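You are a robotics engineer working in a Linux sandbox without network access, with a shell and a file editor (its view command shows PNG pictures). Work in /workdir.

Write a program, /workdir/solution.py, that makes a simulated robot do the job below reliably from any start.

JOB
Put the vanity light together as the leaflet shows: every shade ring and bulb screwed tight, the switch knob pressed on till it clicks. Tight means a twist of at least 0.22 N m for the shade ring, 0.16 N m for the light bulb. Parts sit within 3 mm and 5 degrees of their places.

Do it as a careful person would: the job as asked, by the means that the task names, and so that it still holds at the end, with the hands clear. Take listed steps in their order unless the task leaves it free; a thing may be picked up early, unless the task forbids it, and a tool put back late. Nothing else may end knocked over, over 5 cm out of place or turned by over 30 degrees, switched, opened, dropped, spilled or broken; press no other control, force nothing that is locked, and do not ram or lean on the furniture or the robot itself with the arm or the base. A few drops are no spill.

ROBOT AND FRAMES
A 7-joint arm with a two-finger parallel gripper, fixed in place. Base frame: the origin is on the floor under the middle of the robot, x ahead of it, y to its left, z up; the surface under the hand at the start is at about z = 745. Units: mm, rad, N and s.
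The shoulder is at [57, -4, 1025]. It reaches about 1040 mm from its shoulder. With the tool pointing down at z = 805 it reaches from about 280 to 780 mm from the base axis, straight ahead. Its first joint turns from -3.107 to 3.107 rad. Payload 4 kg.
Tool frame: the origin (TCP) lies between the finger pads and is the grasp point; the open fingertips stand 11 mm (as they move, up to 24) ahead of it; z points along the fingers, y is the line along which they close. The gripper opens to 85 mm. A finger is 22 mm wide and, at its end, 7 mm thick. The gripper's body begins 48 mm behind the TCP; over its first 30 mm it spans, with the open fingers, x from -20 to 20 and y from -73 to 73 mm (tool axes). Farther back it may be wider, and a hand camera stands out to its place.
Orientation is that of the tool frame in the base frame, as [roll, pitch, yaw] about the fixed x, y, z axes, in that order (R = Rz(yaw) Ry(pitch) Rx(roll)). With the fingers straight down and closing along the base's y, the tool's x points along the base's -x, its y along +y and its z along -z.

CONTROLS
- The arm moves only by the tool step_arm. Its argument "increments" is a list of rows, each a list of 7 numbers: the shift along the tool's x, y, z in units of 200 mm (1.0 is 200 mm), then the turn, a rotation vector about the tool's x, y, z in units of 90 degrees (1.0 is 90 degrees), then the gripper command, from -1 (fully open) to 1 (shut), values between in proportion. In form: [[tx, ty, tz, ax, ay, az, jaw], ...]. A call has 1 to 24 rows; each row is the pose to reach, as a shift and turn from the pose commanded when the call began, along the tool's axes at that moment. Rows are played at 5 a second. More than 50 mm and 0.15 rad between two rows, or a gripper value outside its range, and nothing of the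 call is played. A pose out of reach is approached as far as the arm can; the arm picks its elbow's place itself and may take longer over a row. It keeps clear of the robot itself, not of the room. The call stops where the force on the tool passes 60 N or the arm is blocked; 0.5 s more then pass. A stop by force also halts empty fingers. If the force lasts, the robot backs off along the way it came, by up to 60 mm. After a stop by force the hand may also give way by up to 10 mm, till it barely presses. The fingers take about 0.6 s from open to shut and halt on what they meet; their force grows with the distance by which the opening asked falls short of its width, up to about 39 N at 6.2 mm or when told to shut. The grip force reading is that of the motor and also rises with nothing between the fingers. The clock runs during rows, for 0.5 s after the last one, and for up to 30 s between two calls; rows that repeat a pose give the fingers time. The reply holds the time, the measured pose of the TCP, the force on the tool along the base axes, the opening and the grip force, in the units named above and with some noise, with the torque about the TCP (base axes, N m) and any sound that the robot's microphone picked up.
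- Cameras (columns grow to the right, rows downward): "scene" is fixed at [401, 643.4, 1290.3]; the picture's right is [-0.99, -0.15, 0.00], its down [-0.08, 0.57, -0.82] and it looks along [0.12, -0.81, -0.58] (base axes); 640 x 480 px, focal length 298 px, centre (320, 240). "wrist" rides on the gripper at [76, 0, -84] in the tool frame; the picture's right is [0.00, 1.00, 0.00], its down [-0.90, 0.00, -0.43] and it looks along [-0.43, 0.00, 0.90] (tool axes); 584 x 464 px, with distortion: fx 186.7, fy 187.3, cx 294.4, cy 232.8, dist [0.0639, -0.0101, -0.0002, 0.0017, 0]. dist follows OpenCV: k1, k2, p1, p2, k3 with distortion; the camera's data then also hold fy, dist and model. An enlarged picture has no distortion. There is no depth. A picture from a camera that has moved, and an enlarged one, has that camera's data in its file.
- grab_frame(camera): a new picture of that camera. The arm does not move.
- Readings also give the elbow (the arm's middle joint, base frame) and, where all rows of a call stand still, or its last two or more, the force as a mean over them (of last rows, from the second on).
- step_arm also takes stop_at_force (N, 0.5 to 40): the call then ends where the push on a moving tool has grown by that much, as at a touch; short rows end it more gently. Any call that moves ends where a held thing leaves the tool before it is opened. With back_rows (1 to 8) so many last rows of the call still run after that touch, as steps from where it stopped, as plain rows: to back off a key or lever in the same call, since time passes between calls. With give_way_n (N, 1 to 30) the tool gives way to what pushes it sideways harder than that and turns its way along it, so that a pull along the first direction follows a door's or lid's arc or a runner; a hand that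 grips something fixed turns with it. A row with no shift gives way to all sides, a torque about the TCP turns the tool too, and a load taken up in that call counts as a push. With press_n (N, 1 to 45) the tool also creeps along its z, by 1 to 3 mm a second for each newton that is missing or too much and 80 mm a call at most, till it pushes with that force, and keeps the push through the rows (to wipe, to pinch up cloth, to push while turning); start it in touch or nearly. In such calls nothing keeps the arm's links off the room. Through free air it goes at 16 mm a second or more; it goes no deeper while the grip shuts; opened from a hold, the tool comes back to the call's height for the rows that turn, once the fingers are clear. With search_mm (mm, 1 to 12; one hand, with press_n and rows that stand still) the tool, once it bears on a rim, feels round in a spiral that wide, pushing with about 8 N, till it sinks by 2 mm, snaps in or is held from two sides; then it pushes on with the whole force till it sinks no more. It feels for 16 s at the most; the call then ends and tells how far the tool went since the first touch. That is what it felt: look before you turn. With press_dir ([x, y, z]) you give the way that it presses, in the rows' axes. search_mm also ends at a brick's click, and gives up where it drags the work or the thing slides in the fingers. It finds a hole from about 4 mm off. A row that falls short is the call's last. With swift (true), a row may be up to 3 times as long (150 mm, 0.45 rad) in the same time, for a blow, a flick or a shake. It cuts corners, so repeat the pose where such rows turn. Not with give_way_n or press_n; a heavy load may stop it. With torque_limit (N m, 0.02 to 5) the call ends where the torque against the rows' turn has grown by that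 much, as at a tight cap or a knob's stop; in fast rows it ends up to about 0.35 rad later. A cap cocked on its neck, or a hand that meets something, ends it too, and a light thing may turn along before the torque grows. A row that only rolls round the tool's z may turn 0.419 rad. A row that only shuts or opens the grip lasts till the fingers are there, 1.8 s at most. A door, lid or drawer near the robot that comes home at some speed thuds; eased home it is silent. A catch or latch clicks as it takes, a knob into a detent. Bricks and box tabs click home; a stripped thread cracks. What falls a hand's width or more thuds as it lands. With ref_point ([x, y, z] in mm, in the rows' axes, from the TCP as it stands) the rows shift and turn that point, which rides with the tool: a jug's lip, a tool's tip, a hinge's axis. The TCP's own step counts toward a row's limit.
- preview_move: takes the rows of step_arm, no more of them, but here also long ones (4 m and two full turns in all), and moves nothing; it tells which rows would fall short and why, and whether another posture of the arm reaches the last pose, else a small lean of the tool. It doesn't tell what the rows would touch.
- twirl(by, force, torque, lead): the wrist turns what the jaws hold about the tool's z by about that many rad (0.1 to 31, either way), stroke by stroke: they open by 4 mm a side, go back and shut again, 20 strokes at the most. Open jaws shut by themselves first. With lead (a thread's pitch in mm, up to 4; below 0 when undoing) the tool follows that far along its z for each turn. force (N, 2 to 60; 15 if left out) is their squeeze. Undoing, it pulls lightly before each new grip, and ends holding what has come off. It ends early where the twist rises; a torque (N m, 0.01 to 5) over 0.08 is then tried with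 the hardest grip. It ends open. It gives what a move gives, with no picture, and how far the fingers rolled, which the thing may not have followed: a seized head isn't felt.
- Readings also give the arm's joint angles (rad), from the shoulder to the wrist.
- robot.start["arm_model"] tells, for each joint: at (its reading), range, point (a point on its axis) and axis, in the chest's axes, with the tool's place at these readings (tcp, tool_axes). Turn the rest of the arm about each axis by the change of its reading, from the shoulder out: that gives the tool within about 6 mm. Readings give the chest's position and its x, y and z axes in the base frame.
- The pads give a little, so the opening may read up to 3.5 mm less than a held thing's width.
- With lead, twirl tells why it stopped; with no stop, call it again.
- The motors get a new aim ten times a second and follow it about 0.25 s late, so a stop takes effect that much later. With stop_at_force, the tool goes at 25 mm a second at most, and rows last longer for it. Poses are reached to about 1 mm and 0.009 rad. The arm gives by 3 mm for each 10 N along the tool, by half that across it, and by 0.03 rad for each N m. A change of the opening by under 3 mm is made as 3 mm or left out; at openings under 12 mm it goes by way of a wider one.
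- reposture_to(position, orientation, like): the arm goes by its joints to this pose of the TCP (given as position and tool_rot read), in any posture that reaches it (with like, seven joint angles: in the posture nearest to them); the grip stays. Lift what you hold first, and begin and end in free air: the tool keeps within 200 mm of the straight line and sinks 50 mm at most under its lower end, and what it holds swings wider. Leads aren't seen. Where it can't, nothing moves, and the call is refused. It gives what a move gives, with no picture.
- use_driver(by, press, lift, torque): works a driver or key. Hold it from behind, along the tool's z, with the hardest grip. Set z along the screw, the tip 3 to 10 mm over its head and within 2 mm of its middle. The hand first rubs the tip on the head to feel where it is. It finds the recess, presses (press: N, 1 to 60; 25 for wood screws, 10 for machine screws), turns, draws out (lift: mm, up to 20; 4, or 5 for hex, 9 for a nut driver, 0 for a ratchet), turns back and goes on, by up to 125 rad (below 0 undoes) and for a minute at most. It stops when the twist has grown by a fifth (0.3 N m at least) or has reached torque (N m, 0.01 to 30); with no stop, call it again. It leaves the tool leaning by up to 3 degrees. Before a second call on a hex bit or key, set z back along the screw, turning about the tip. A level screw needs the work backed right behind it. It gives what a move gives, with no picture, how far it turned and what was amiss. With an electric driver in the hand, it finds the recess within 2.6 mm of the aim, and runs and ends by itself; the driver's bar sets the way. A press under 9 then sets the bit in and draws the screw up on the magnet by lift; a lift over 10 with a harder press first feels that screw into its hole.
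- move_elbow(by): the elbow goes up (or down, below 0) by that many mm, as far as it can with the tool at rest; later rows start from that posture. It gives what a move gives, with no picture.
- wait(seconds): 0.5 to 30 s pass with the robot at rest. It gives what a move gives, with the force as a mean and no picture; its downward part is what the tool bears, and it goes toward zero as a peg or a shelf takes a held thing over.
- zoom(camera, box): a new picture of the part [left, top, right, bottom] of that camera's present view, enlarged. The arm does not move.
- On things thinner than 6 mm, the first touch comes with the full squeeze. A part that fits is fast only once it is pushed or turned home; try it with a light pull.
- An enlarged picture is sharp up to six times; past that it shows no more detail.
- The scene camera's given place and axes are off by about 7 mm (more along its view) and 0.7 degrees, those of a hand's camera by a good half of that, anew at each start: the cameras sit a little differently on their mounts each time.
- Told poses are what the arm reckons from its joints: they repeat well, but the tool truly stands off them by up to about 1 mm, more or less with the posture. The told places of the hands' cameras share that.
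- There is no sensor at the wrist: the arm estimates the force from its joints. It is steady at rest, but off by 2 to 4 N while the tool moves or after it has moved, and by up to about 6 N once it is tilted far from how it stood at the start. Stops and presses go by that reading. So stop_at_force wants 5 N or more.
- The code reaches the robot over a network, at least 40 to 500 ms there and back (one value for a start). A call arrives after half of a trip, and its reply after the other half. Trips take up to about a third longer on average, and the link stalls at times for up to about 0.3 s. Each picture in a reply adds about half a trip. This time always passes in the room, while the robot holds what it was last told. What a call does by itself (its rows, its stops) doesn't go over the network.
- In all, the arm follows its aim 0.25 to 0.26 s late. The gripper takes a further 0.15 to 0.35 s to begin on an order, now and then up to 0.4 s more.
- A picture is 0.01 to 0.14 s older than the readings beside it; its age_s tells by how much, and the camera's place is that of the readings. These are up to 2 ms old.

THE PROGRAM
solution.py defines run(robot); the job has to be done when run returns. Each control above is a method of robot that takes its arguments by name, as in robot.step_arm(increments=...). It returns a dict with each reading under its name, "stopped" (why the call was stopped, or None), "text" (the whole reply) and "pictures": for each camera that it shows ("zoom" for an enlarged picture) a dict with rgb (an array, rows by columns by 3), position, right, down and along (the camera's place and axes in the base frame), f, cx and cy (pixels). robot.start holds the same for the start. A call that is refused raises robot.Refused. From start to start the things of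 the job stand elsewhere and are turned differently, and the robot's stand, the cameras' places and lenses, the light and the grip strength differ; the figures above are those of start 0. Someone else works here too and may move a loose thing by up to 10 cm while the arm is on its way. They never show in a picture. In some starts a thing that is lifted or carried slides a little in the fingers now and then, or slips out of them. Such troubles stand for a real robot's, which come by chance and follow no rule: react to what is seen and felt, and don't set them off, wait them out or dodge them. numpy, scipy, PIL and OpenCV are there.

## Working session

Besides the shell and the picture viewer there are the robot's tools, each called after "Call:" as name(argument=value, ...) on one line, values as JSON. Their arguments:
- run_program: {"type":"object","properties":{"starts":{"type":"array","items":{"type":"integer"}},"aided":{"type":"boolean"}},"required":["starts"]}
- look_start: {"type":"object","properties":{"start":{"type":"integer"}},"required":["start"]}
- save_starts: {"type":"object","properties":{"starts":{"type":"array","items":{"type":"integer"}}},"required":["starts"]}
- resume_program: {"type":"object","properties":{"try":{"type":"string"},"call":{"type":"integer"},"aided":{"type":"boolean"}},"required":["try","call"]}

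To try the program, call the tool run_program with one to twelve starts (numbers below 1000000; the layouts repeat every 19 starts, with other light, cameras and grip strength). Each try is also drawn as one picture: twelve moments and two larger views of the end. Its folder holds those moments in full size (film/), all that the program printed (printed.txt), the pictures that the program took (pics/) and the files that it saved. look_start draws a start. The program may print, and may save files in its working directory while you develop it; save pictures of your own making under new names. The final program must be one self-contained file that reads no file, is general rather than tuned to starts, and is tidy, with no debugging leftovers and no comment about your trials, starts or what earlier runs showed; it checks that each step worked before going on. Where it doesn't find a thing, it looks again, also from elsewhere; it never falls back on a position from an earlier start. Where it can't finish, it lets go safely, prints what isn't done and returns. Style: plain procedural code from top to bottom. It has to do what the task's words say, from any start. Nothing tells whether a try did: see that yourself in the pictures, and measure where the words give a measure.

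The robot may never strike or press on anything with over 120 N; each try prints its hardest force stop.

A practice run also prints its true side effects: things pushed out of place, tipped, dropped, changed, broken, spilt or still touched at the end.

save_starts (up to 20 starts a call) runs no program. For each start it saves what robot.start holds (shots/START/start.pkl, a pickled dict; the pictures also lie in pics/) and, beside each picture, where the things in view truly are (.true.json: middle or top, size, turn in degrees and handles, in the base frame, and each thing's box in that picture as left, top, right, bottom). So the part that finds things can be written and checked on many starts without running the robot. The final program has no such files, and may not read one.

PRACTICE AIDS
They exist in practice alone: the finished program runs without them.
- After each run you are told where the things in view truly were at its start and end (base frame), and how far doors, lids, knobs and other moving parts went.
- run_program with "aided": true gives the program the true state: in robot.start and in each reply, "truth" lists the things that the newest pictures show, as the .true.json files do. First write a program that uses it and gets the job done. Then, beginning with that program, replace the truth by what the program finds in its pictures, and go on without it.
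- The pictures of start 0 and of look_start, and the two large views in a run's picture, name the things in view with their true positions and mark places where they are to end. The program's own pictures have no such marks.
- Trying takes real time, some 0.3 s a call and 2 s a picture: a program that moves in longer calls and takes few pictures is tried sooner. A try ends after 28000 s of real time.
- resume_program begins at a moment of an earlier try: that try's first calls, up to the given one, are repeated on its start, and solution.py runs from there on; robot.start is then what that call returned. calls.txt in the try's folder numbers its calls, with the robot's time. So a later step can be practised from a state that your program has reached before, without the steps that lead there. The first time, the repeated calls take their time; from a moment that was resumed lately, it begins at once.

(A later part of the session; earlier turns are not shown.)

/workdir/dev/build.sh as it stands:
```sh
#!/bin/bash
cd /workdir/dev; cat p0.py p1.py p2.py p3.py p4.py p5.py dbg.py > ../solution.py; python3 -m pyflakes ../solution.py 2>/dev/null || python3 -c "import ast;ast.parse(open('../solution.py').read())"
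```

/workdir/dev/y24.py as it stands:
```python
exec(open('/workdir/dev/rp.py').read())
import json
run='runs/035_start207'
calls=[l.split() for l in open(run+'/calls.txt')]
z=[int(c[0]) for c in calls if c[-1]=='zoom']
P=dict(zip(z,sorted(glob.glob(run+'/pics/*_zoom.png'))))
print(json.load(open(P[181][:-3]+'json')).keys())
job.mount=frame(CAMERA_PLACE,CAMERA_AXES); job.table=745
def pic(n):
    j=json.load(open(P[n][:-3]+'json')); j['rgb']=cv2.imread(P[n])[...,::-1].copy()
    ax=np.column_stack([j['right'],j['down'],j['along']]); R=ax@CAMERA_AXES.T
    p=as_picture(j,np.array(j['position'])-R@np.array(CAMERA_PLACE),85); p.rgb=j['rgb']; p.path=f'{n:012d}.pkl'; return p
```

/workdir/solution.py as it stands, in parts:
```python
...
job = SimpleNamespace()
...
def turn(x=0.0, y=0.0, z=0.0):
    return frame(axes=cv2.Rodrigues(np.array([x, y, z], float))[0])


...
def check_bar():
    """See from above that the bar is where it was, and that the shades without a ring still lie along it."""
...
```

```bash
cd /workdir && (OMP_NUM_THREADS=1 timeout 560 python3 dev/sim.py 0 1 2 3 4 5 6 7 8 9 > /tmp/simA.txt 2>&1 &) ; OMP_NUM_THREADS=1 timeout 560 python3 dev/sim.py 10 11 12 13 14 15 16 17 18 > /tmp/simB.txt 2>&1; sleep 15; cat /tmp/simA.txt /tmp/simB.txt | cut -c1-200
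```

```text
0 24s k1.1 (s601,20) (s486,20) (s777,20) r0.3 r0.3 r0.3 b2.5 (h49,0,5) b6.4 (h79,0,9) aside:bulb b3.3 (h69,0,5) b9.1 (h79,0,15) aside:bulb b2.7 (h49,0,5)
1 23s k0.2 (s750,20) (s482,20) (s888,35) r0.3 r0.4 r0.3 b3.3 (h39,0,5) b8.2 (h79,0,9) aside:bulb b3.2 (h59,0,5) b9.6 (h78,-7,17) aside:bulb b3.1 (h59,0,5)
2 22s k0.2 (h79,0,5) aside:bulb (s573,20) (s763,20) (s395,20) r0.3 r0.3 r0.3 b0.7 (h0,0,5) b3.7 (h69,0,5) b4.3 (h29,-16,5)
3 17s k0.3 (s733,20) (s630,20) (s830,25) r0.3 r0.3 r0.3 b3.3 (h49,0,5) b4.9 (h69,14,5) b5.4 (h69,-14,9)
4 23s k0.6 (s750,20) (s532,20) (s800,20) r0.3 r0.3 r0.3 b0.7 (h0,0,5) b3.5 (h69,0,5) b4.0 (h69,0,5)
5 34s k0.2 (h79,0,9) aside:bulb (s466,20) (s696,20) (s863,32) r0.3 r0.3 r0.3 b0.7 (h0,0,5) b2.9 (h59,0,5) b3.4 (h49,0,5)
6 21s k0.3 (s446,20) (s609,20) (s811,20) r0.3 r0.6 r0.3 b2.9 (h59,0,5) b3.0 (h59,0,5) b6.5 (h79,0,9) aside:bulb b3.0 (h59,0,5)
7 28s k1.4 (h79,0,5) aside:bulb (h78,-3,19) aside:bulb (s666,20) (s616,20) (s868,36) r0.3 r0.6 r0.3 b2.8 (h59,0,5) b3.0 (h49,0,5) b3.2 (h39,0,5)
8 25s k0.7 (h78,0,21) aside:bulb (s729,20) (s563,20) (s450,20) r0.3 r0.3 r0.3 b2.4 (h49,0,5) b3.5 (h59,0,5) b4.3 (h49,-15,5)
9 17s k0.3 (s474,20) (s753,20) (s922,42) r0.3 r0.6 r0.3 b2.8 (h59,0,5) lean1.8 b4.2 (h69,0,5) b6.3 (h79,0,9) aside:bulb b2.9 (h59,0,5)
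10 32s k0.2 (s745,20) (s473,20) (s893,42) r0.3 r0.3 r0.3 b0.7 (h0,0,5) b2.8 (h49,0,5) b9.6 (h78,13,9) aside:bulb b3.0 (h59,0,5)
11 27s k0.8 (s612,20) (s594,20) (s787,20) r0.3 r0.3 r0.3 b0.7 (h0,0,5) b2.4 (h39,0,5) b3.6 (h69,0,5)
12 27s k0.2 (s487,20) (s787,20) (s894,42) r0.3 r0.3 r0.3 b0.7 (h0,0,5) b2.5 (h49,0,5) b12.5 (h79,0,15) aside:bulb b2.9 (h59,0,5)
13 19s k2.5 (s664,20) (s573,20) (s881,32) r0.3 r0.3 r0.4 b2.8 (h49,0,5) b3.3 (h39,0,5) b5.4 (h69,-14,9)
14 21s k0.2 (s413,20) (s693,20) (s827,20) r0.3 r0.3 r0.3 b0.7 (h0,0,5) b4.1 (h69,-14,5) b4.6 (h69,0,5)
15 35s k0.2 (h69,0,15) aside:bulb (s604,20) (s408,20) (s858,32) r0.3 r0.3 r0.3 b0.7 (h0,0,5) b3.4 (h49,15,5) b3.4 (h69,0,5)
16 25s k0.2 (h79,0,9) aside:bulb (s404,20) (s724,20) (s887,35) r0.3 r0.3 r0.3 b2.5 (h49,0,5) b4.2 (h69,0,5) binf (h78,-3,19) aside:bulb b3.2 (h59,0,5)
17 17s k0.3 (s734,20) (s455,20) (s839,32) r0.3 r0.3 r0.3 b2.9 (h49,0,5) b4.1 (h19,0,5) b5.6 (h69,0,9)
18 29s k0.2 (h79,0,15) aside:bulb (s373,20) (s708,20) (s815,20) r0.3 r0.3 r0.3 b2.7 (h59,0,5) b2.8 (h49,0,5) b10.4 (h79,0,5) aside:bulb b2.5 (h49,0,5)
```

```bash
cd /workdir && OMP_NUM_THREADS=1 python3 dev/y25.py 2>&1 | tail -3 | cut -c1-250
```

```text
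4.028720060433251 1.4 11.999999999999988
164 0.7380952380952381 [-0.06  0.45 19.93] [ 0.15 -0.36  0.09] pose [692.35  83.98 834.51] exp [685.08  83.34 853.06] 0.2307361780146596 0.18232378867816615
171 0.4900398406374502 [ 4.04  1.21 16.57] [-0.55  3.52 -0.31] pose [681.19  74.57 841.7 ] exp [674.72  69.83 856.79] 3.452126005355939 0.46426413170854525
```

```bash
cd /workdir && cat > dev/scen5.py <<'E'


_placing = placing_pose
_T = [14, -9, -24]
def placing_pose(goal, rise, planned):
    if job.held.kind == 'shade' and _T:
        goal = goal @ turn(z=radians(_T.pop(0)))
    return _placing(goal, rise, planned)
_finish = finish
_seen = set()
def finish(part):
    if part.kind == 'shade' and id(part) not in _seen and len(_seen) != 1:
        _seen.add(id(part)); part.done = True
        return
    _seen.add(id(part)) if part.kind == 'shade' else None
    _finish(part)
_next = next_step
def next_step():
    if all(p.done for p in job.parts if p.kind == 'shade'):
        check_bar()
        for p in job.parts: p.done = True
        return
    _next()
E
bash dev/build.sh && cat dev/scen5.py >> solution.py && python3 -c "import ast;ast.parse(open('solution.py').read())"
```

```text
(no output)
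```

Call:
run_program(starts=[9,12,2,17], aided=true)

```text
start 9: the program ran to its end; ended at 384 s after 222 calls; force stops 0; side effects: none; picture: runs/036_start9/film.png
truly, at the start (base frame, mm): lamp bar middle [694.0, 207.0, 781.0], turned -87.0 degrees; glass shade middle [793.0, 663.0, 775.0], turned 145.0 degrees; glass shade middle [537.0, 661.0, 775.0], turned -141.0 degrees; glass shade middle [522.0, -169.0, 775.0], turned -180.0 degrees; shade ring middle [565.0, 469.0, 760.0], turned -158.0 degrees; light bulb middle [455.0, 462.0, 765.0], turned 15.0 degrees; shade ring middle [467.0, 323.0, 760.0], turned -86.0 degrees; light bulb middle [497.0, 233.0, 765.0], turned -99.0 degrees; shade ring middle [423.0, 108.0, 760.0], turned 4.0 degrees; light bulb middle [663.0, -153.0, 765.0], turned 139.0 degrees; switch knob middle [574.0, 14.0, 756.0], turned 100.0 degrees; bulb holder middle [510.0, 90.0, 756.0], turned -90.0 degrees
truly, at the end (base frame, mm): lamp bar middle [694.0, 207.0, 781.0], turned -87.0 degrees; glass shade middle [695.0, 208.0, 809.0], turned 93.0 degrees; glass shade middle [685.0, 368.0, 809.0], turned -147.0 degrees; glass shade middle [703.0, 48.0, 809.0], turned -147.0 degrees; shade ring middle [565.0, 469.0, 760.0], turned -158.0 degrees; light bulb middle [455.0, 462.0, 765.0], turned 15.0 degrees; shade ring middle [467.0, 323.0, 760.0], turned -86.0 degrees; light bulb middle [497.0, 233.0, 765.0], turned -99.0 degrees; shade ring middle [423.0, 108.0, 760.0], turned 4.0 degrees; light bulb middle [663.0, -153.0, 765.0], turned 139.0 degrees; switch knob middle [708.0, -44.0, 783.0], turned 87.0 degrees; bulb holder middle [510.0, 90.0, 756.0], turned -90.0 degrees
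Trouble: a shade has turned on its socket.
Trouble: a shade has turned on its socket.
The vanity light is assembled.

start 12: the program ran to its end; ended at 453 s after 224 calls; force stops 0; side effects: none; picture: runs/036_start12/film.png
truly, at the start (base frame, mm): lamp bar middle [565.0, 270.0, 781.0], turned -90.0 degrees; glass shade middle [732.0, 686.0, 775.0], turned 4.0 degrees; glass shade middle [477.0, 737.0, 775.0], turned 9.0 degrees; glass shade middle [534.0, -134.0, 775.0], turned -127.0 degrees; shade ring middle [451.0, 521.0, 760.0], turned 145.0 degrees; light bulb middle [347.0, 212.0, 765.0], turned -33.0 degrees; shade ring middle [372.0, 431.0, 760.0], turned 140.0 degrees; light bulb middle [410.0, 140.0, 790.0], turned -90.0 degrees; shade ring middle [381.0, 327.0, 760.0], turned 133.0 degrees; light bulb middle [788.0, 33.0, 765.0], turned 97.0 degrees; switch knob middle [472.0, 141.0, 756.0], turned 61.0 degrees; bulb holder middle [410.0, 140.0, 756.0], turned -90.0 degrees
truly, at the end (base frame, mm): lamp bar middle [565.0, 270.0, 781.0], turned -90.0 degrees; glass shade middle [566.0, 270.0, 809.0], turned -30.0 degrees; glass shade middle [565.0, 429.0, 809.0], turned -30.0 degrees; glass shade middle [565.0, 109.0, 809.0], turned -90.0 degrees; shade ring middle [451.0, 521.0, 760.0], turned 145.0 degrees; light bulb middle [347.0, 212.0, 765.0], turned -33.0 degrees; shade ring middle [372.0, 431.0, 760.0], turned 140.0 degrees; light bulb middle [410.0, 140.0, 790.0], turned -90.0 degrees; shade ring middle [381.0, 327.0, 760.0], turned 133.0 degrees; light bulb middle [788.0, 33.0, 765.0], turned 97.0 degrees; switch knob middle [565.0, 18.0, 783.0], turned 47.0 degrees; bulb holder middle [410.0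, 140.0, 756.0], turned -90.0 degrees; leaflet middle [800.0, 325.0, 878.0], turned -91.0 degrees
Trouble: a shade has turned on its socket.
Trouble: a shade has turned on its socket.
The vanity light is assembled.

start 2: the program ran to its end; ended at 433 s after 240 calls; force stops 0; side effects: none; picture: runs/036_start2/film.png
truly, at the start (base frame, mm): lamp bar middle [649.0, 172.0, 781.0], turned -91.0 degrees; glass shade middle [620.0, 589.0, 775.0], turned -83.0 degrees; glass shade middle [432.0, 493.0, 775.0], turned 101.0 degrees; glass shade middle [453.0, -214.0, 775.0], turned -88.0 degrees; shade ring middle [476.0, 331.0, 760.0], turned -94.0 degrees; light bulb middle [541.0, 131.0, 765.0], turned 28.0 degrees; shade ring middle [386.0, -29.0, 760.0], turned -23.0 degrees; light bulb middle [646.0, -199.0, 765.0], turned 12.0 degrees; shade ring middle [450.0, 251.0, 760.0], turned 20.0 degrees; light bulb middle [460.0, -35.0, 790.0], turned -90.0 degrees; switch knob middle [568.0, -179.0, 756.0], turned -159.0 degrees; bulb holder middle [460.0, 40.0, 756.0], turned -90.0 degrees; leaflet middle [891.0, 83.0, 878.0], turned -93.0 degrees
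truly, at the end (base frame, mm): lamp bar middle [649.0, 172.0, 781.0], turned -91.0 degrees; glass shade middle [649.0, 171.0, 809.0], turned -91.0 degrees; glass shade middle [652.0, 332.0, 809.0], turned 89.0 degrees; glass shade middle [646.0, 13.0, 809.0], turned -31.0 degrees; shade ring middle [476.0, 331.0, 760.0], turned -94.0 degrees; light bulb middle [451.0, 514.0, 765.0], turned 50.0 degrees; shade ring middle [386.0, -29.0, 760.0], turned -23.0 degrees; light bulb middle [646.0, -199.0, 765.0], turned 12.0 degrees; shade ring middle [450.0, 251.0, 760.0], turned 20.0 degrees; light bulb middle [460.0, -35.0, 790.0], turned -90.0 degrees; switch knob middle [644.0, -80.0, 783.0], turned -145.0 degrees; bulb holder middle [460.0, 40.0, 756.0], turned -90.0 degrees; leaflet middle [891.0, 83.0, 878.0], turned -93.0 degrees
Trouble: a shade has turned on its socket.
Trouble: a shade has turned on its socket.
The vanity light is assembled.

start 17: the program ran to its end; ended at 439 s after 220 calls; force stops 0; side effects: none; picture: runs/036_start17/film.png
truly, at the start (base frame, mm): lamp bar middle [657.0, 129.0, 781.0], turned -85.0 degrees; glass shade middle [809.0, 507.0, 775.0], turned -2.0 degrees; glass shade middle [566.0, 571.0, 775.0], turned 79.0 degrees; glass shade middle [442.0, -251.0, 775.0], turned 153.0 degrees; shade ring middle [428.0, 419.0, 760.0], turned 148.0 degrees; light bulb middle [384.0, -46.0, 765.0], turned -18.0 degrees; shade ring middle [511.0, 419.0, 760.0], turned -109.0 degrees; light bulb middle [341.0, 80.0, 762.0], turned -149.0 degrees; shade ring middle [518.0, 173.0, 760.0], turned 30.0 degrees; light bulb middle [435.0, 315.0, 765.0], turned -176.0 degrees; switch knob middle [630.0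, -287.0, 756.0], turned 28.0 degrees; bulb holder middle [460.0, -10.0, 756.0], turned -90.0 degrees
truly, at the end (base frame, mm): lamp bar middle [656.0, 128.0, 781.0], turned -85.0 degrees; glass shade middle [657.0, 129.0, 809.0], turned -25.0 degrees; glass shade middle [642.0, 288.0, 809.0], turned 35.0 degrees; glass shade middle [670.0, -31.0, 809.0], turned 155.0 degrees; shade ring middle [428.0, 419.0, 760.0], turned 148.0 degrees; light bulb middle [384.0, -46.0, 765.0], turned -18.0 degrees; shade ring middle [511.0, 419.0, 760.0], turned -109.0 degrees; light bulb middle [341.0, 80.0, 762.0], turned -149.0 degrees; shade ring middle [518.0, 173.0, 760.0], turned 30.0 degrees; light bulb middle [435.0, 315.0, 765.0], turned -176.0 degrees; switch knob middle [679.0, -123.0, 783.0], turned 48.0 degrees; bulb holder middle [460.0, -10.0, 756.0], turned -90.0 degrees; leaflet middle [877.0, 138.0, 878.0], turned -94.0 degrees
Trouble: a shade has turned on its socket.
Trouble: a shade has turned on its socket.
The vanity light is assembled.
```

```bash
cd /workdir && python3 dev/final.py; for s in 9 12 2 17; do echo == $s; grep -E "shade turn|inspect shade|PRINT|>>|   bar" runs/036_start$s/log.txt | cut -c1-150 | tail -24; done
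```

```text
unused top: ['run']
1802 lines; longest 120 0 over 120
== 9
[116 193s] PRINT Trouble: a shade has turned on its socket.
[119 196s] inspect shade 0.76 [ 0.47 -0.46  0.23] [-0.13 -0.16 14.21] | true-est [-0.3 -0.7 -0.8] tilt 0 est 0
[131 219s] inspect shade 0.68 [-0.37  0.19 -0.02] [-0.13  0.05  0.  ] | true-est [ 0.1 -0.4 -0.5] tilt 0 est 0
[134 225s]    bar [ 0.14 -0.1 ] -0.01 99.96
[134 225s] shade turn 2 0.63 0.1
[155 261s]   >> step_arm stopped in row 23: the force on the tool changed by as much as was ask None [646.9, 316.6, 832.2] [0.2, -1.0, 2.4] 2.7
[160 267s] inspect shade 0.77 [-0.61 -0.18 -0.01] [-0.16  0.23 -8.81] | true-est [ 0.1 -0.7 -0.5] tilt 0 est 0
[172 294s] inspect shade 0.75 [-0.79  0.57  0.15] [ 0.04 -0.41 -0.21] | true-est [-0.5 -0.3 -0.7] tilt 0 est 0
[175 300s]    bar [0.04 0.16] -0.02 99.97
[175 300s] shade turn 2 0.64 0.2
[175 300s] shade turn 0 0.79 -0.1
[197 340s]   >> step_arm stopped in row 23: the force on the tool changed by as much as was ask None [635.0, 231.2, 833.4] [-0.2, 0.4, 2.2] 2.7
[202 348s]    bar [0.18 0.14] 0.01 99.98
[202 348s] shade turn 2 0.65 0.2
[202 348s] shade turn 0 0.81 -0.1
[202 348s] shade turn 1 0.72 -23.8
[202 348s] PRINT Trouble: a shade has turned on its socket.
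[205 351s] inspect shade 0.64 [-0.35  0.07 -0.21] [ -0.1    0.   -24.19] | true-est [-0.1 -0.1 -0.3] tilt 0 est 0
[217 377s] inspect shade 0.76 [-0.56  0.67 -0.1 ] [ 0.05 -0.4   0.13] | true-est [ 0.4 -0.6 -0.5] tilt 0 est 0
[220 382s]    bar [-0.21  0.02] 0.01 99.91
[220 382s] shade turn 2 0.75 -0.5
[220 382s] shade turn 0 0.68 -0.1
[220 382s] shade turn 1 0.67 -0.2
[222 384s] PRINT The vanity light is assembled.
== 12
[118 234s]    bar [-0.    0.13] -0.0 100.03
[118 234s] shade turn 2 0.8 14.0
[118 234s] PRINT Trouble: a shade has turned on its socket.
[121 238s] inspect shade 0.71 [0.36 0.12 0.27] [-0.23 -0.1  14.07] | true-est [-0.2  0.2  0.6] tilt 0 est 0
[133 265s] inspect shade 0.67 [ 0.5  -0.13  0.12] [-0.04 -0.05  0.19] | true-est [ 0.1 -0.6  0.8] tilt 0 est 0
[136 273s]    bar [0.08 0.01] 0.03 100.04
[136 273s] shade turn 2 0.75 0.2
[157 316s]   >> step_arm stopped in row 23: the force on the tool changed by as much as was ask None [502.8, 440.6, 830.9] [1.7, -0.4, -0.1] 3.0
[162 323s] inspect shade 0.75 [ 0.42  0.23 -0.16] [-0.06 -0.35 -9.16] | true-est [-0.2  0.3  1. ] tilt 0 est 0
[174 350s] inspect shade 0.75 [ 0.53 -0.49  0.35] [-0.23 -0.29 -0.12] | true-est [ 0.4 -0.6  0.5] tilt 0 est 0
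[177 358s]    bar [-0.1 -0. ] -0.02 100.05
[177 358s] shade turn 2 0.75 0.3
[177 358s] shade turn 0 0.77 -0.1
[199 403s]   >> step_arm stopped in row 23: the force on the tool changed by as much as was ask None [506.3, 296.8, 832.7] [2.0, 1.0, -0.7] 3.0
[204 412s]    bar [0.23 0.07] 0.02 100.11
[204 412s] shade turn 1 0.76 -23.8
[204 412s] PRINT Trouble: a shade has turned on its socket.
[207 416s] inspect shade 0.74 [-0.31 -0.61 -0.03] [ -0.26  -0.03 -24.13] | true-est [ 0.5 -0.3  0.9] tilt 0 est 0
[219 444s] inspect shade 0.68 [-0.22  0.53 -0.24] [ 0.03 -0.09  0.02] | true-est [ 0.5 -0.3  1.1] tilt 0 est 0
[222 450s]    bar [-0.18  0.05] -0.03 100.02
[222 450s] shade turn 1 0.82 0.1
[222 450s] shade turn 2 0.82 0.2
[222 450s] shade turn 0 0.75 -0.1
[224 453s] PRINT The vanity light is assembled.
== 2
[114 198s] shade turn 0 0.78 14.0
[114 198s] PRINT Trouble: a shade has turned on its socket.
[117 202s] inspect shade 0.78 [0.53 0.51 0.48] [-0.15 -0.11 14.12] | true-est [1.  0.6 0.3] tilt 0 est 0
[129 227s] inspect shade 0.66 [0.26 0.62 0.36] [-0.08 -0.17  0.46] | true-est [-0.1  0.3  0.4] tilt 0 est 0
[132 233s]    bar [ 0.12 -0.16] -0.01 100.12
[132 233s] shade turn 0 0.83 0.7
[154 273s]   >> step_arm stopped in row 23: the force on the tool changed by as much as was ask None [586.1, 182.7, 830.7] [1.3, 2.1, 0.0] 2.9
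[159 279s] inspect shade 0.78 [ 0.41 -0.2   0.28] [-0.13 -0.15 -9.43] | true-est [ 1.3 -0.1  0.5] tilt 0 est 0
[171 304s] inspect shade 0.72 [0.97 0.61 0.49] [ 0.04 -0.08  0.03] | true-est [0.6 0.5 0.3] tilt 0 est 0
[187 340s]   >> step_arm stopped in row 16: the force on the tool changed by as much as was ask None [455.6, 494.4, 774.0] [0.8, 0.8, 2.2] 46.4
[192 348s]    bar [0.19 0.2 ] 0.01 100.12
[192 348s] shade turn 1 0.73 0.1
[192 348s] shade turn 0 0.82 0.6
[215 388s]   >> step_arm stopped in row 23: the force on the tool changed by as much as was ask None [592.7, -24.3, 830.9] [-0.6, -0.1, 1.3] 2.9
[220 397s]    bar [-0.   -0.47] -0.0 100.05
[220 397s] shade turn 2 0.81 -24.1
[220 397s] PRINT Trouble: a shade has turned on its socket.
[223 401s] inspect shade 0.74 [-1.56 -0.49  0.64] [ -0.25   0.15 -24.43] | true-est [ 0.7 -0.3  0.1] tilt 0 est 0
[235 426s] inspect shade 0.65 [-0.79  0.13  0.63] [-0.16 -0.01 -0.24] | true-est [1.1 0.4 0.1] tilt 0 est 0
[238 432s]    bar [0.1  0.17] -0.01 100.14
[238 432s] shade turn 2 0.8 -0.3
[238 432s] shade turn 1 0.79 0.1
[238 432s] shade turn 0 0.76 0.4
[240 433s] PRINT The vanity light is assembled.
== 17
[114 222s] shade turn 0 0.74 14.5
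[114 222s] PRINT Trouble: a shade has turned on its socket.
[117 227s] inspect shade 0.76 [-0.06  0.32 -0.28] [-0.11 -0.22 14.23] | true-est [-0.7 -0.4  0.2] tilt 0 est 0
[129 254s] inspect shade 0.74 [-0.32  0.63  0.04] [-0.23  0.05 -0.17] | true-est [-1.1 -0.6 -0.1] tilt 0 est 0
[132 261s]    bar [0.27 0.23] -0.01 99.99
[132 261s] shade turn 0 0.79 -0.0
[153 302s]   >> step_arm stopped in row 23: the force on the tool changed by as much as was ask None [706.1, 23.3, 837.0] [0.8, 0.8, 0.9] 2.9
[158 309s] inspect shade 0.74 [ 0.57 -0.98  0.1 ] [-0.14  0.24 -8.85] | true-est [-0.6 -0.2 -0.1] tilt 0 est 0
[170 336s] inspect shade 0.71 [ 0.8  -1.55 -0.08] [-0.17 -0.11  0.14] | true-est [-0.1 -0.1  0. ] tilt 0 est 0
[173 342s]    bar [-0.11 -1.  ] 0.09 100.05
[173 342s] shade turn 0 0.79 -0.2
[173 342s] shade turn 2 0.73 0.2
[195 388s]   >> step_arm stopped in row 23: the force on the tool changed by as much as was ask None [596.2, 148.5, 831.7] [-0.9, 0.0, 1.7] 2.9
[200 397s]    bar [ 0.47 -0.13] -0.01 100.01
[200 397s] shade turn 0 0.82 -0.1
[200 397s] shade turn 1 0.67 -24.0
[200 397s] PRINT Trouble: a shade has turned on its socket.
[203 401s] inspect shade 0.69 [-1.12 -0.   -0.21] [ -0.06   0.14 -24.24] | true-est [ 0.2 -0.2  0.2] tilt 0 est 0
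[215 430s] inspect shade 0.79 [-1.15  0.96 -0.27] [ 0.15 -0.23 -0.2 ] | true-est [-0.7 -0.5  0.2] tilt 0 est 0
[218 436s]    bar [-0.06 -0.08] -0.03 99.95
[218 436s] shade turn 0 0.69 -0.3
[218 436s] shade turn 1 0.73 -0.4
[218 436s] shade turn 2 0.7 -0.1
[220 439s] PRINT The vanity light is assembled.
```

```bash
cd /workdir && cp solution.py dev/final_v2.py
```

```text
(no output)
```

Call:
run_program(starts=[210,211,212,213,214,215,216,217,218,219])

```text
start 210: the program ran to its end; ended at 1411 s after 508 calls; force stops 0; side effects: none; picture: runs/037_start210/film.png
truly, at the start (base frame, mm): lamp bar middle [615.0, 270.0, 781.0], turned -90.0 degrees; glass shade middle [801.0, 598.0, 775.0], turned -160.0 degrees; glass shade middle [475.0, 689.0, 775.0], turned -117.0 degrees; glass shade middle [494.0, -131.0, 775.0], turned -99.0 degrees; shade ring middle [384.0, 231.0, 760.0], turned 176.0 degrees; light bulb middle [413.0, 312.0, 765.0], turned -27.0 degrees; shade ring middle [480.0, 430.0, 760.0], turned 82.0 degrees; light bulb middle [380.0, 125.0, 765.0], turned -174.0 degrees; shade ring middle [482.0, 345.0, 760.0], turned 101.0 degrees; light bulb middle [408.0, 63.0, 765.0], turned 21.0 degrees; switch knob middle [728.0, -70.0, 756.0], turned 129.0 degrees; bulb holder middle [460.0, 140.0, 756.0], turned -90.0 degrees
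truly, at the end (base frame, mm): lamp bar middle [614.0, 270.0, 781.0], turned -90.0 degrees; glass shade middle [615.0, 270.0, 809.0], turned 150.0 degrees; glass shade middle [616.0, 430.0, 809.0], turned -150.0 degrees; glass shade middle [614.0, 111.0, 809.0], turned -90.0 degrees; shade ring middle [614.0, 270.0, 797.0], turned 154.0 degrees; light bulb middle [614.0, 270.0, 835.0], turned -32.0 degrees; shade ring middle [614.0, 110.0, 797.0], turned 22.0 degrees; light bulb middle [614.0, 110.0, 835.0], turned 144.0 degrees; shade ring middle [615.0, 430.0, 797.0], turned 85.0 degrees; light bulb middle [615.0, 430.0, 835.0], turned 123.0 degrees; switch knob middle [614.0, 18.0, 783.0], turned 143.0 degrees; bulb holder middle [460.0, 140.0, 756.0], turned -90.0 degrees
Tightened a ring to 0.76 N m.
Tightened a ring to 0.56 N m.
Tightened a ring to 0.63 N m.
Tightened a bulb to 1.03 N m.
Tightened a bulb to 1.05 N m.
Tightened a bulb to 0.95 N m.
The vanity light is assembled.

start 211: the program ran to its end; ended at 1342 s after 482 calls; force stops 0; side effects: none; picture: runs/037_start211/film.png
truly, at the start (base frame, mm): lamp bar middle [649.0, 172.0, 781.0], turned -91.0 degrees; glass shade middle [620.0, 589.0, 775.0], turned -83.0 degrees; glass shade middle [432.0, 493.0, 775.0], turned 101.0 degrees; glass shade middle [453.0, -214.0, 775.0], turned -88.0 degrees; shade ring middle [476.0, 331.0, 760.0], turned -94.0 degrees; light bulb middle [541.0, 131.0, 765.0], turned 28.0 degrees; shade ring middle [386.0, -29.0, 760.0], turned -23.0 degrees; light bulb middle [646.0, -199.0, 765.0], turned 12.0 degrees; shade ring middle [450.0, 251.0, 760.0], turned 20.0 degrees; light bulb middle [460.0, -35.0, 790.0], turned -90.0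 degrees; switch knob middle [568.0, -179.0, 756.0], turned -159.0 degrees; bulb holder middle [460.0, 40.0, 756.0], turned -90.0 degrees
truly, at the end (base frame, mm): lamp bar middle [648.0, 172.0, 781.0], turned -91.0 degrees; glass shade middle [647.0, 172.0, 809.0], turned -91.0 degrees; glass shade middle [652.0, 332.0, 809.0], turned 89.0 degrees; glass shade middle [645.0, 11.0, 809.0], turned -31.0 degrees; shade ring middle [651.0, 332.0, 797.0], turned -99.0 degrees; light bulb middle [651.0, 332.0, 835.0], turned 125.0 degrees; shade ring middle [645.0, 12.0, 797.0], turned -32.0 degrees; light bulb middle [648.0, 172.0, 835.0], turned 96.0 degrees; shade ring middle [648.0, 172.0, 797.0], turned -22.0 degrees; light bulb middle [645.0, 12.0, 835.0], turned -92.0 degrees; switch knob middle [643.0, -80.0, 783.0], turned -146.0 degrees; bulb holder middle [460.0, 40.0, 756.0], turned -90.0 degrees; leaflet middle [891.0, 83.0, 878.0], turned -93.0 degrees
Tightened a ring to 0.66 N m.
Tightened a ring to 0.61 N m.
Tightened a ring to 0.53 N m.
Tightened a bulb to 0.90 N m.
Tightened a bulb to 1.05 N m.
Tightened a bulb to 0.88 N m.
The vanity light is assembled.

start 212: the program ran to its end; ended at 1329 s after 464 calls; force stops 0; side effects: none; picture: runs/037_start212/film.png
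truly, at the start (base frame, mm): lamp bar middle [576.0, 185.0, 781.0], turned -89.0 degrees; glass shade middle [718.0, 594.0, 775.0], turned -17.0 degrees; glass shade middle [493.0, 638.0, 775.0], turned 76.0 degrees; glass shade middle [651.0, -217.0, 775.0], turned -78.0 degrees; shade ring middle [457.0, 231.0, 760.0], turned -9.0 degrees; light bulb middle [321.0, 31.0, 765.0], turned 149.0 degrees; shade ring middle [445.0, 310.0, 760.0], turned 129.0 degrees; light bulb middle [325.0, 142.0, 765.0], turned 157.0 degrees; shade ring middle [366.0, 489.0, 760.0], turned 21.0 degrees; light bulb middle [391.0, -237.0, 765.0], turned -70.0 degrees; switch knob middle [692.0, -43.0, 756.0], turned 59.0 degrees
truly, at the end (base frame, mm): lamp bar middle [575.0, 185.0, 781.0], turned -89.0 degrees; glass shade middle [575.0, 186.0, 809.0], turned -89.0 degrees; glass shade middle [573.0, 344.0, 809.0], turned 31.0 degrees; glass shade middle [578.0, 25.0, 809.0], turned -29.0 degrees; shade ring middle [578.0, 25.0, 797.0], turned -35.0 degrees; light bulb middle [573.0, 345.0, 835.0], turned 174.0 degrees; shade ring middle [573.0, 345.0, 797.0], turned 115.0 degrees; light bulb middle [575.0, 185.0, 835.0], turned 173.0 degrees; shade ring middle [575.0, 185.0, 797.0], turned -26.0 degrees; light bulb middle [578.0, 25.0, 835.0], turned -7.0 degrees; switch knob middle [579.0, -67.0, 783.0], turned 99.0 degrees; leaflet middle [765.0, 220.0, 878.0], turned -92.0 degrees; bulb holder middle [410.0, 40.0, 756.0], turned -90.0 degrees
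Tightened a ring to 0.69 N m.
Tightened a ring to 0.79 N m.
Tightened a ring to 0.70 N m.
Tightened a bulb to 1.26 N m.
Tightened a bulb to 1.18 N m.
Tightened a bulb to 1.33 N m.
The vanity light is assembled.

start 213: the program ran to its end; ended at 1300 s after 465 calls; force stops 0; side effects: none; picture: runs/037_start213/film.png
truly, at the start (base frame, mm): lamp bar middle [627.0, 120.0, 781.0], turned -98.0 degrees; glass shade middle [751.0, 510.0, 775.0], turned 86.0 degrees; glass shade middle [565.0, 620.0, 775.0], turned 179.0 degrees; glass shade middle [508.0, -278.0, 775.0], turned -94.0 degrees; shade ring middle [463.0, 354.0, 760.0], turned 177.0 degrees; light bulb middle [377.0, 102.0, 765.0], turned -7.0 degrees; shade ring middle [397.0, 280.0, 760.0], turned 37.0 degrees; light bulb middle [476.0, 14.0, 790.0], turned -90.0 degrees; shade ring middle [411.0, 195.0, 760.0], turned 27.0 degrees; light bulb middle [400.0, -20.0, 765.0], turned 6.0 degrees; switch knob middle [752.0, -203.0, 756.0], turned 23.0 degrees; bulb holder middle [476.0, 14.0, 756.0], turned -90.0 degrees
truly, at the end (base frame, mm): lamp bar middle [627.0, 120.0, 781.0], turned -98.0 degrees; glass shade middle [627.0, 120.0, 809.0], turned 22.0 degrees; glass shade middle [650.0, 278.0, 809.0], turned 142.0 degrees; glass shade middle [604.0, -39.0, 809.0], turned -38.0 degrees; shade ring middle [604.0, -39.0, 797.0], turned 122.0 degrees; light bulb middle [650.0, 278.0, 835.0], turned 109.0 degrees; shade ring middle [650.0, 278.0, 797.0], turned 28.0 degrees; light bulb middle [604.0, -39.0, 835.0], turned -98.0 degrees; shade ring middle [627.0, 120.0, 797.0], turned -9.0 degrees; light bulb middle [627.0, 120.0, 835.0], turned 110.0 degrees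; switch knob middle [591.0, -130.0, 783.0], turned 30.0 degrees; bulb holder middle [476.0, 14.0, 756.0], turned -90.0 degrees; leaflet middle [907.0, 173.0, 878.0], turned -95.0 degrees
Tightened a ring to 0.51 N m.
Tightened a ring to 0.46 N m.
Tightened a ring to 0.58 N m.
Tightened a bulb to 0.81 N m.
Tightened a bulb to 0.74 N m.
Tightened a bulb to 0.73 N m.
The vanity light is assembled.

start 214: the program ran to its end; ended at 1565 s after 569 calls; force stops 0; side effects: none; picture: runs/037_start214/film.png
truly, at the start (base frame, mm): lamp bar middle [615.0, 170.0, 781.0], turned -90.0 degrees; glass shade middle [786.0, 576.0, 775.0], turned -175.0 degrees; glass shade middle [542.0, 583.0, 775.0], turned -86.0 degrees; glass shade middle [487.0, -257.0, 775.0], turned -116.0 degrees; shade ring middle [470.0, 323.0, 760.0], turned 106.0 degrees; light bulb middle [465.0, 193.0, 765.0], turned -73.0 degrees; shade ring middle [376.0, 180.0, 760.0], turned 113.0 degrees; light bulb middle [484.0, 13.0, 790.0], turned -95.0 degrees; shade ring middle [375.0, 47.0, 760.0], turned -163.0 degrees; light bulb middle [388.0, -73.0, 765.0], turned 178.0 degrees; switch knob middle [648.0, -182.0, 756.0], turned -15.0 degrees
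truly, at the end (base frame, mm): lamp bar middle [614.0, 172.0, 781.0], turned -90.0 degrees; glass shade middle [615.0, 171.0, 809.0], turned 150.0 degrees; glass shade middle [614.0, 332.0, 809.0], turned -91.0 degrees; glass shade middle [614.0, 12.0, 809.0], turned -90.0 degrees; shade ring middle [615.0, 332.0, 797.0], turned 70.0 degrees; light bulb middle [614.0, 172.0, 835.0], turned 99.0 degrees; shade ring middle [614.0, 172.0, 797.0], turned 106.0 degrees; light bulb middle [615.0, 332.0, 835.0], turned -60.0 degrees; shade ring middle [614.0, 12.0, 797.0], turned 161.0 degrees; light bulb middle [614.0, 12.0, 835.0], turned 128.0 degrees; bulb holder middle [484.0, 13.0, 756.0], turned -95.0 degrees
Tightened a ring to 0.75 N m.
Tightened a ring to 0.76 N m.
Tightened a ring to 0.94 N m.
Tightened a bulb to 1.28 N m.
Tightened a bulb to 1.15 N m.
Tightened a bulb to 1.17 N m.
The vanity light is assembled.

start 215: the program ran to its end; ended at 1426 s after 484 calls; force stops 0; side effects: none; picture: runs/037_start215/film.png
truly, at the start (base frame, mm): lamp bar middle [683.0, 186.0, 781.0], turned -90.0 degrees; glass shade middle [674.0, 622.0, 775.0], turned -113.0 degrees; glass shade middle [483.0, 521.0, 775.0], turned -88.0 degrees; glass shade middle [472.0, -208.0, 775.0], turned 111.0 degrees; shade ring middle [570.0, 382.0, 760.0], turned -65.0 degrees; light bulb middle [711.0, -161.0, 765.0], turned 112.0 degrees; shade ring middle [524.0, 300.0, 760.0], turned -81.0 degrees; light bulb middle [438.0, 364.0, 765.0], turned 160.0 degrees; shade ring middle [495.0, 191.0, 760.0], turned -175.0 degrees; light bulb middle [441.0, 92.0, 765.0], turned 8.0 degrees; switch knob middle [577.0, -29.0, 756.0], turned 96.0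 degrees; bulb holder middle [510.0, 40.0, 756.0], turned -90.0 degrees
truly, at the end (base frame, mm): lamp bar middle [682.0, 189.0, 781.0], turned -90.0 degrees; glass shade middle [682.0, 190.0, 809.0], turned -149.0 degrees; glass shade middle [681.0, 348.0, 809.0], turned -90.0 degrees; glass shade middle [684.0, 29.0, 809.0], turned 151.0 degrees; shade ring middle [683.0, 29.0, 797.0], turned -108.0 degrees; light bulb middle [683.0, 29.0, 835.0], turned 109.0 degrees; shade ring middle [682.0, 349.0, 797.0], turned -77.0 degrees; light bulb middle [682.0, 349.0, 835.0], turned -177.0 degrees; shade ring middle [682.0, 189.0, 797.0], turned 158.0 degrees; light bulb middle [682.0, 189.0, 835.0], turned 90.0 degrees; switch knob middle [683.0, -63.0, 783.0], turned 105.0 degrees; bulb holder middle [510.0, 40.0, 756.0], turned -90.0 degrees; leaflet middle [902.0, 83.0, 878.0], turned -95.0 degrees
Tightened a ring to 0.53 N m.
Tightened a ring to 0.60 N m.
Tightened a ring to 0.65 N m.
Tightened a bulb to 1.16 N m.
Tightened a bulb to 1.14 N m.
Tightened a bulb to 1.04 N m.
The vanity light is assembled.

start 216: the program ran to its end; ended at 1496 s after 515 calls; force stops 0; side effects: none; picture: runs/037_start216/film.png
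truly, at the start (base frame, mm): lamp bar middle [715.0, 120.0, 781.0], turned -90.0 degrees; glass shade middle [781.0, 570.0, 775.0], turned -150.0 degrees; glass shade middle [561.0, 451.0, 775.0], turned 95.0 degrees; glass shade middle [713.0, -271.0, 775.0], turned 78.0 degrees; shade ring middle [604.0, 284.0, 760.0], turned 88.0 degrees; light bulb middle [615.0, -24.0, 765.0], turned -107.0 degrees; shade ring middle [518.0, 294.0, 760.0], turned -76.0 degrees; light bulb middle [597.0, 183.0, 765.0], turned 19.0 degrees; shade ring middle [505.0, 156.0, 760.0], turned 29.0 degrees; light bulb middle [480.0, -97.0, 765.0], turned -172.0 degrees; switch knob middle [813.0, 117.0, 756.0], turned 114.0 degrees; bulb holder middle [560.0, -10.0, 756.0], turned -90.0 degrees
truly, at the end (base frame, mm): lamp bar middle [714.0, 119.0, 781.0], turned -90.0 degrees; glass shade middle [715.0, 119.0, 809.0], turned -150.0 degrees; glass shade middle [714.0, 279.0, 809.0], turned 90.0 degrees; glass shade middle [715.0, -42.0, 809.0], turned 90.0 degrees; shade ring middle [714.0, 279.0, 797.0], turned 88.0 degrees; light bulb middle [714.0, -41.0, 835.0], turned 99.0 degrees; shade ring middle [714.0, -41.0, 797.0], turned -108.0 degrees; light bulb middle [714.0, 279.0, 835.0], turned -134.0 degrees; shade ring middle [714.0, 119.0, 797.0], turned 0.0 degrees; light bulb middle [714.0, 119.0, 835.0], turned -157.0 degrees; switch knob middle [714.0, -133.0, 783.0], turned 100.0 degrees; bulb holder middle [559.0, -10.0, 756.0], turned -90.0 degrees
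Tightened a ring to 0.50 N m.
Tightened a ring to 0.50 N m.
Tightened a ring to 0.38 N m.
Tightened a bulb to 0.61 N m.
Tightened a bulb to 0.73 N m.
Tightened a bulb to 0.53 N m.
The vanity light is assembled.

start 217: the program ran to its end; ended at 1389 s after 503 calls; force stops 0; side effects: none; picture: runs/037_start217/film.png
truly, at the start (base frame, mm): lamp bar middle [620.0, 47.0, 781.0], turned -91.0 degrees; glass shade middle [698.0, 453.0, 775.0], turned -23.0 degrees; glass shade middle [473.0, 434.0, 775.0], turned -171.0 degrees; glass shade middle [448.0, -288.0, 775.0], turned -13.0 degrees; shade ring middle [465.0, 260.0, 760.0], turned -99.0 degrees; light bulb middle [395.0, 182.0, 765.0], turned 130.0 degrees; shade ring middle [510.0, 153.0, 760.0], turned -80.0 degrees; light bulb middle [516.0, -94.0, 765.0], turned -73.0 degrees; shade ring middle [353.0, -122.0, 760.0], turned -164.0 degrees; light bulb middle [435.0, 100.0, 765.0], turned 1.0 degrees; switch knob middle [714.0, -313.0, 756.0], turned -102.0 degrees
truly, at the end (base frame, mm): lamp bar middle [620.0, 48.0, 781.0], turned -91.0 degrees; glass shade middle [621.0, 48.0, 809.0], turned -30.0 degrees; glass shade middle [623.0, 208.0, 809.0], turned 149.0 degrees; glass shade middle [618.0, -112.0, 809.0], turned 30.0 degrees; shade ring middle [620.0, 48.0, 797.0], turned -133.0 degrees; light bulb middle [622.0, 208.0, 835.0], turned 103.0 degrees; shade ring middle [622.0, 208.0, 797.0], turned -82.0 degrees; light bulb middle [618.0, -112.0, 835.0], turned 86.0 degrees; shade ring middle [618.0, -112.0, 797.0], turned -155.0 degrees; light bulb middle [620.0, 48.0, 835.0], turned 77.0 degrees; switch knob middle [617.0, -204.0, 783.0], turned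 -102.0 degrees; bulb holder middle [460.0, -60.0, 756.0], turned -90.0 degrees; leaflet middle [891.0, 38.0, 878.0], turned -85.0 degrees
Trouble: the fingers did not close on the shade (gap 0.0).
Tightened a ring to 0.47 N m.
Tightened a ring to 0.54 N m.
Tightened a ring to 0.52 N m.
Tightened a bulb to 0.74 N m.
Tightened a bulb to 0.87 N m.
Tightened a bulb to 0.62 N m.
The vanity light is assembled.

start 218: the program ran to its end; ended at 1388 s after 488 calls; force stops 0; side effects: none; picture: runs/037_start218/film.png
truly, at the start (base frame, mm): lamp bar middle [694.0, 207.0, 781.0], turned -87.0 degrees; glass shade middle [793.0, 663.0, 775.0], turned 145.0 degrees; glass shade middle [537.0, 661.0, 775.0], turned -141.0 degrees; glass shade middle [522.0, -169.0, 775.0], turned -180.0 degrees; shade ring middle [565.0, 469.0, 760.0], turned -158.0 degrees; light bulb middle [455.0, 462.0, 765.0], turned 15.0 degrees; shade ring middle [467.0, 323.0, 760.0], turned -86.0 degrees; light bulb middle [497.0, 233.0, 765.0], turned -99.0 degrees; shade ring middle [423.0, 108.0, 760.0], turned 4.0 degrees; light bulb middle [663.0, -153.0, 765.0], turned 139.0 degrees; switch knob middle [574.0, 14.0, 756.0], turned 100.0 degrees; bulb holder middle [510.0, 90.0, 756.0], turned -90.0 degrees
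truly, at the end (base frame, mm): lamp bar middle [692.0, 208.0, 781.0], turned -87.0 degrees; glass shade middle [693.0, 209.0, 809.0], turned 93.0 degrees; glass shade middle [684.0, 368.0, 809.0], turned -147.0 degrees; glass shade middle [701.0, 49.0, 809.0], turned -146.0 degrees; shade ring middle [692.0, 208.0, 797.0], turned 150.0 degrees; light bulb middle [683.0, 368.0, 835.0], turned 119.0 degrees; shade ring middle [683.0, 368.0, 797.0], turned -125.0 degrees; light bulb middle [692.0, 208.0, 835.0], turned -178.0 degrees; shade ring middle [701.0, 49.0, 797.0], turned -33.0 degrees; light bulb middle [701.0, 49.0, 835.0], turned -135.0 degrees; switch knob middle [706.0, -43.0, 783.0], turned 88.0 degrees; bulb holder middle [510.0, 90.0, 756.0], turned -90.0 degrees
Tightened a ring to 0.75 N m.
Tightened a ring to 0.63 N m.
Tightened a ring to 0.67 N m.
Tightened a bulb to 1.02 N m.
Tightened a bulb to 1.00 N m.
Tightened a bulb to 0.94 N m.
The vanity light is assembled.

start 219: the program ran to its end; ended at 1469 s after 498 calls; force stops 0; side effects: none; picture: runs/037_start219/film.png
truly, at the start (base frame, mm): lamp bar middle [615.0, 220.0, 781.0], turned -90.0 degrees; glass shade middle [805.0, 596.0, 775.0], turned -16.0 degrees; glass shade middle [526.0, 645.0, 775.0], turned -76.0 degrees; glass shade middle [480.0, -184.0, 775.0], turned 85.0 degrees; shade ring middle [492.0, 387.0, 760.0], turned -53.0 degrees; light bulb middle [486.0, 159.0, 790.0], turned -96.0 degrees; shade ring middle [413.0, 307.0, 760.0], turned -100.0 degrees; light bulb middle [390.0, -3.0, 765.0], turned 49.0 degrees; shade ring middle [503.0, 284.0, 760.0], turned -148.0 degrees; light bulb middle [732.0, -90.0, 765.0], turned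 -28.0 degrees; switch knob middle [393.0, 61.0, 756.0], turned -143.0 degrees; bulb holder middle [477.0, 85.0, 756.0], turned -96.0 degrees
truly, at the end (base frame, mm): lamp bar middle [615.0, 219.0, 781.0], turned -90.0 degrees; glass shade middle [616.0, 219.0, 809.0], turned -30.0 degrees; glass shade middle [616.0, 379.0, 809.0], turned -90.0 degrees; glass shade middle [614.0, 59.0, 809.0], turned 90.0 degrees; shade ring middle [615.0, 219.0, 797.0], turned -90.0 degrees; light bulb middle [615.0, 219.0, 835.0], turned -90.0 degrees; shade ring middle [615.0, 379.0, 797.0], turned -101.0 degrees; light bulb middle [615.0, 379.0, 835.0], turned 108.0 degrees; shade ring middle [615.0, 59.0, 797.0], turned -177.0 degrees; light bulb middle [615.0, 59.0, 835.0], turned -52.0 degrees; switch knob middle [615.0, -33.0, 783.0], turned -160.0 degrees; bulb holder middle [477.0, 85.0, 756.0], turned -96.0 degrees
Tightened a ring to 0.70 N m.
Tightened a ring to 0.64 N m.
Tightened a ring to 0.52 N m.
Tightened a bulb to 0.87 N m.
Tightened a bulb to 0.85 N m.
Tightened a bulb to 0.83 N m.
The vanity light is assembled.
```

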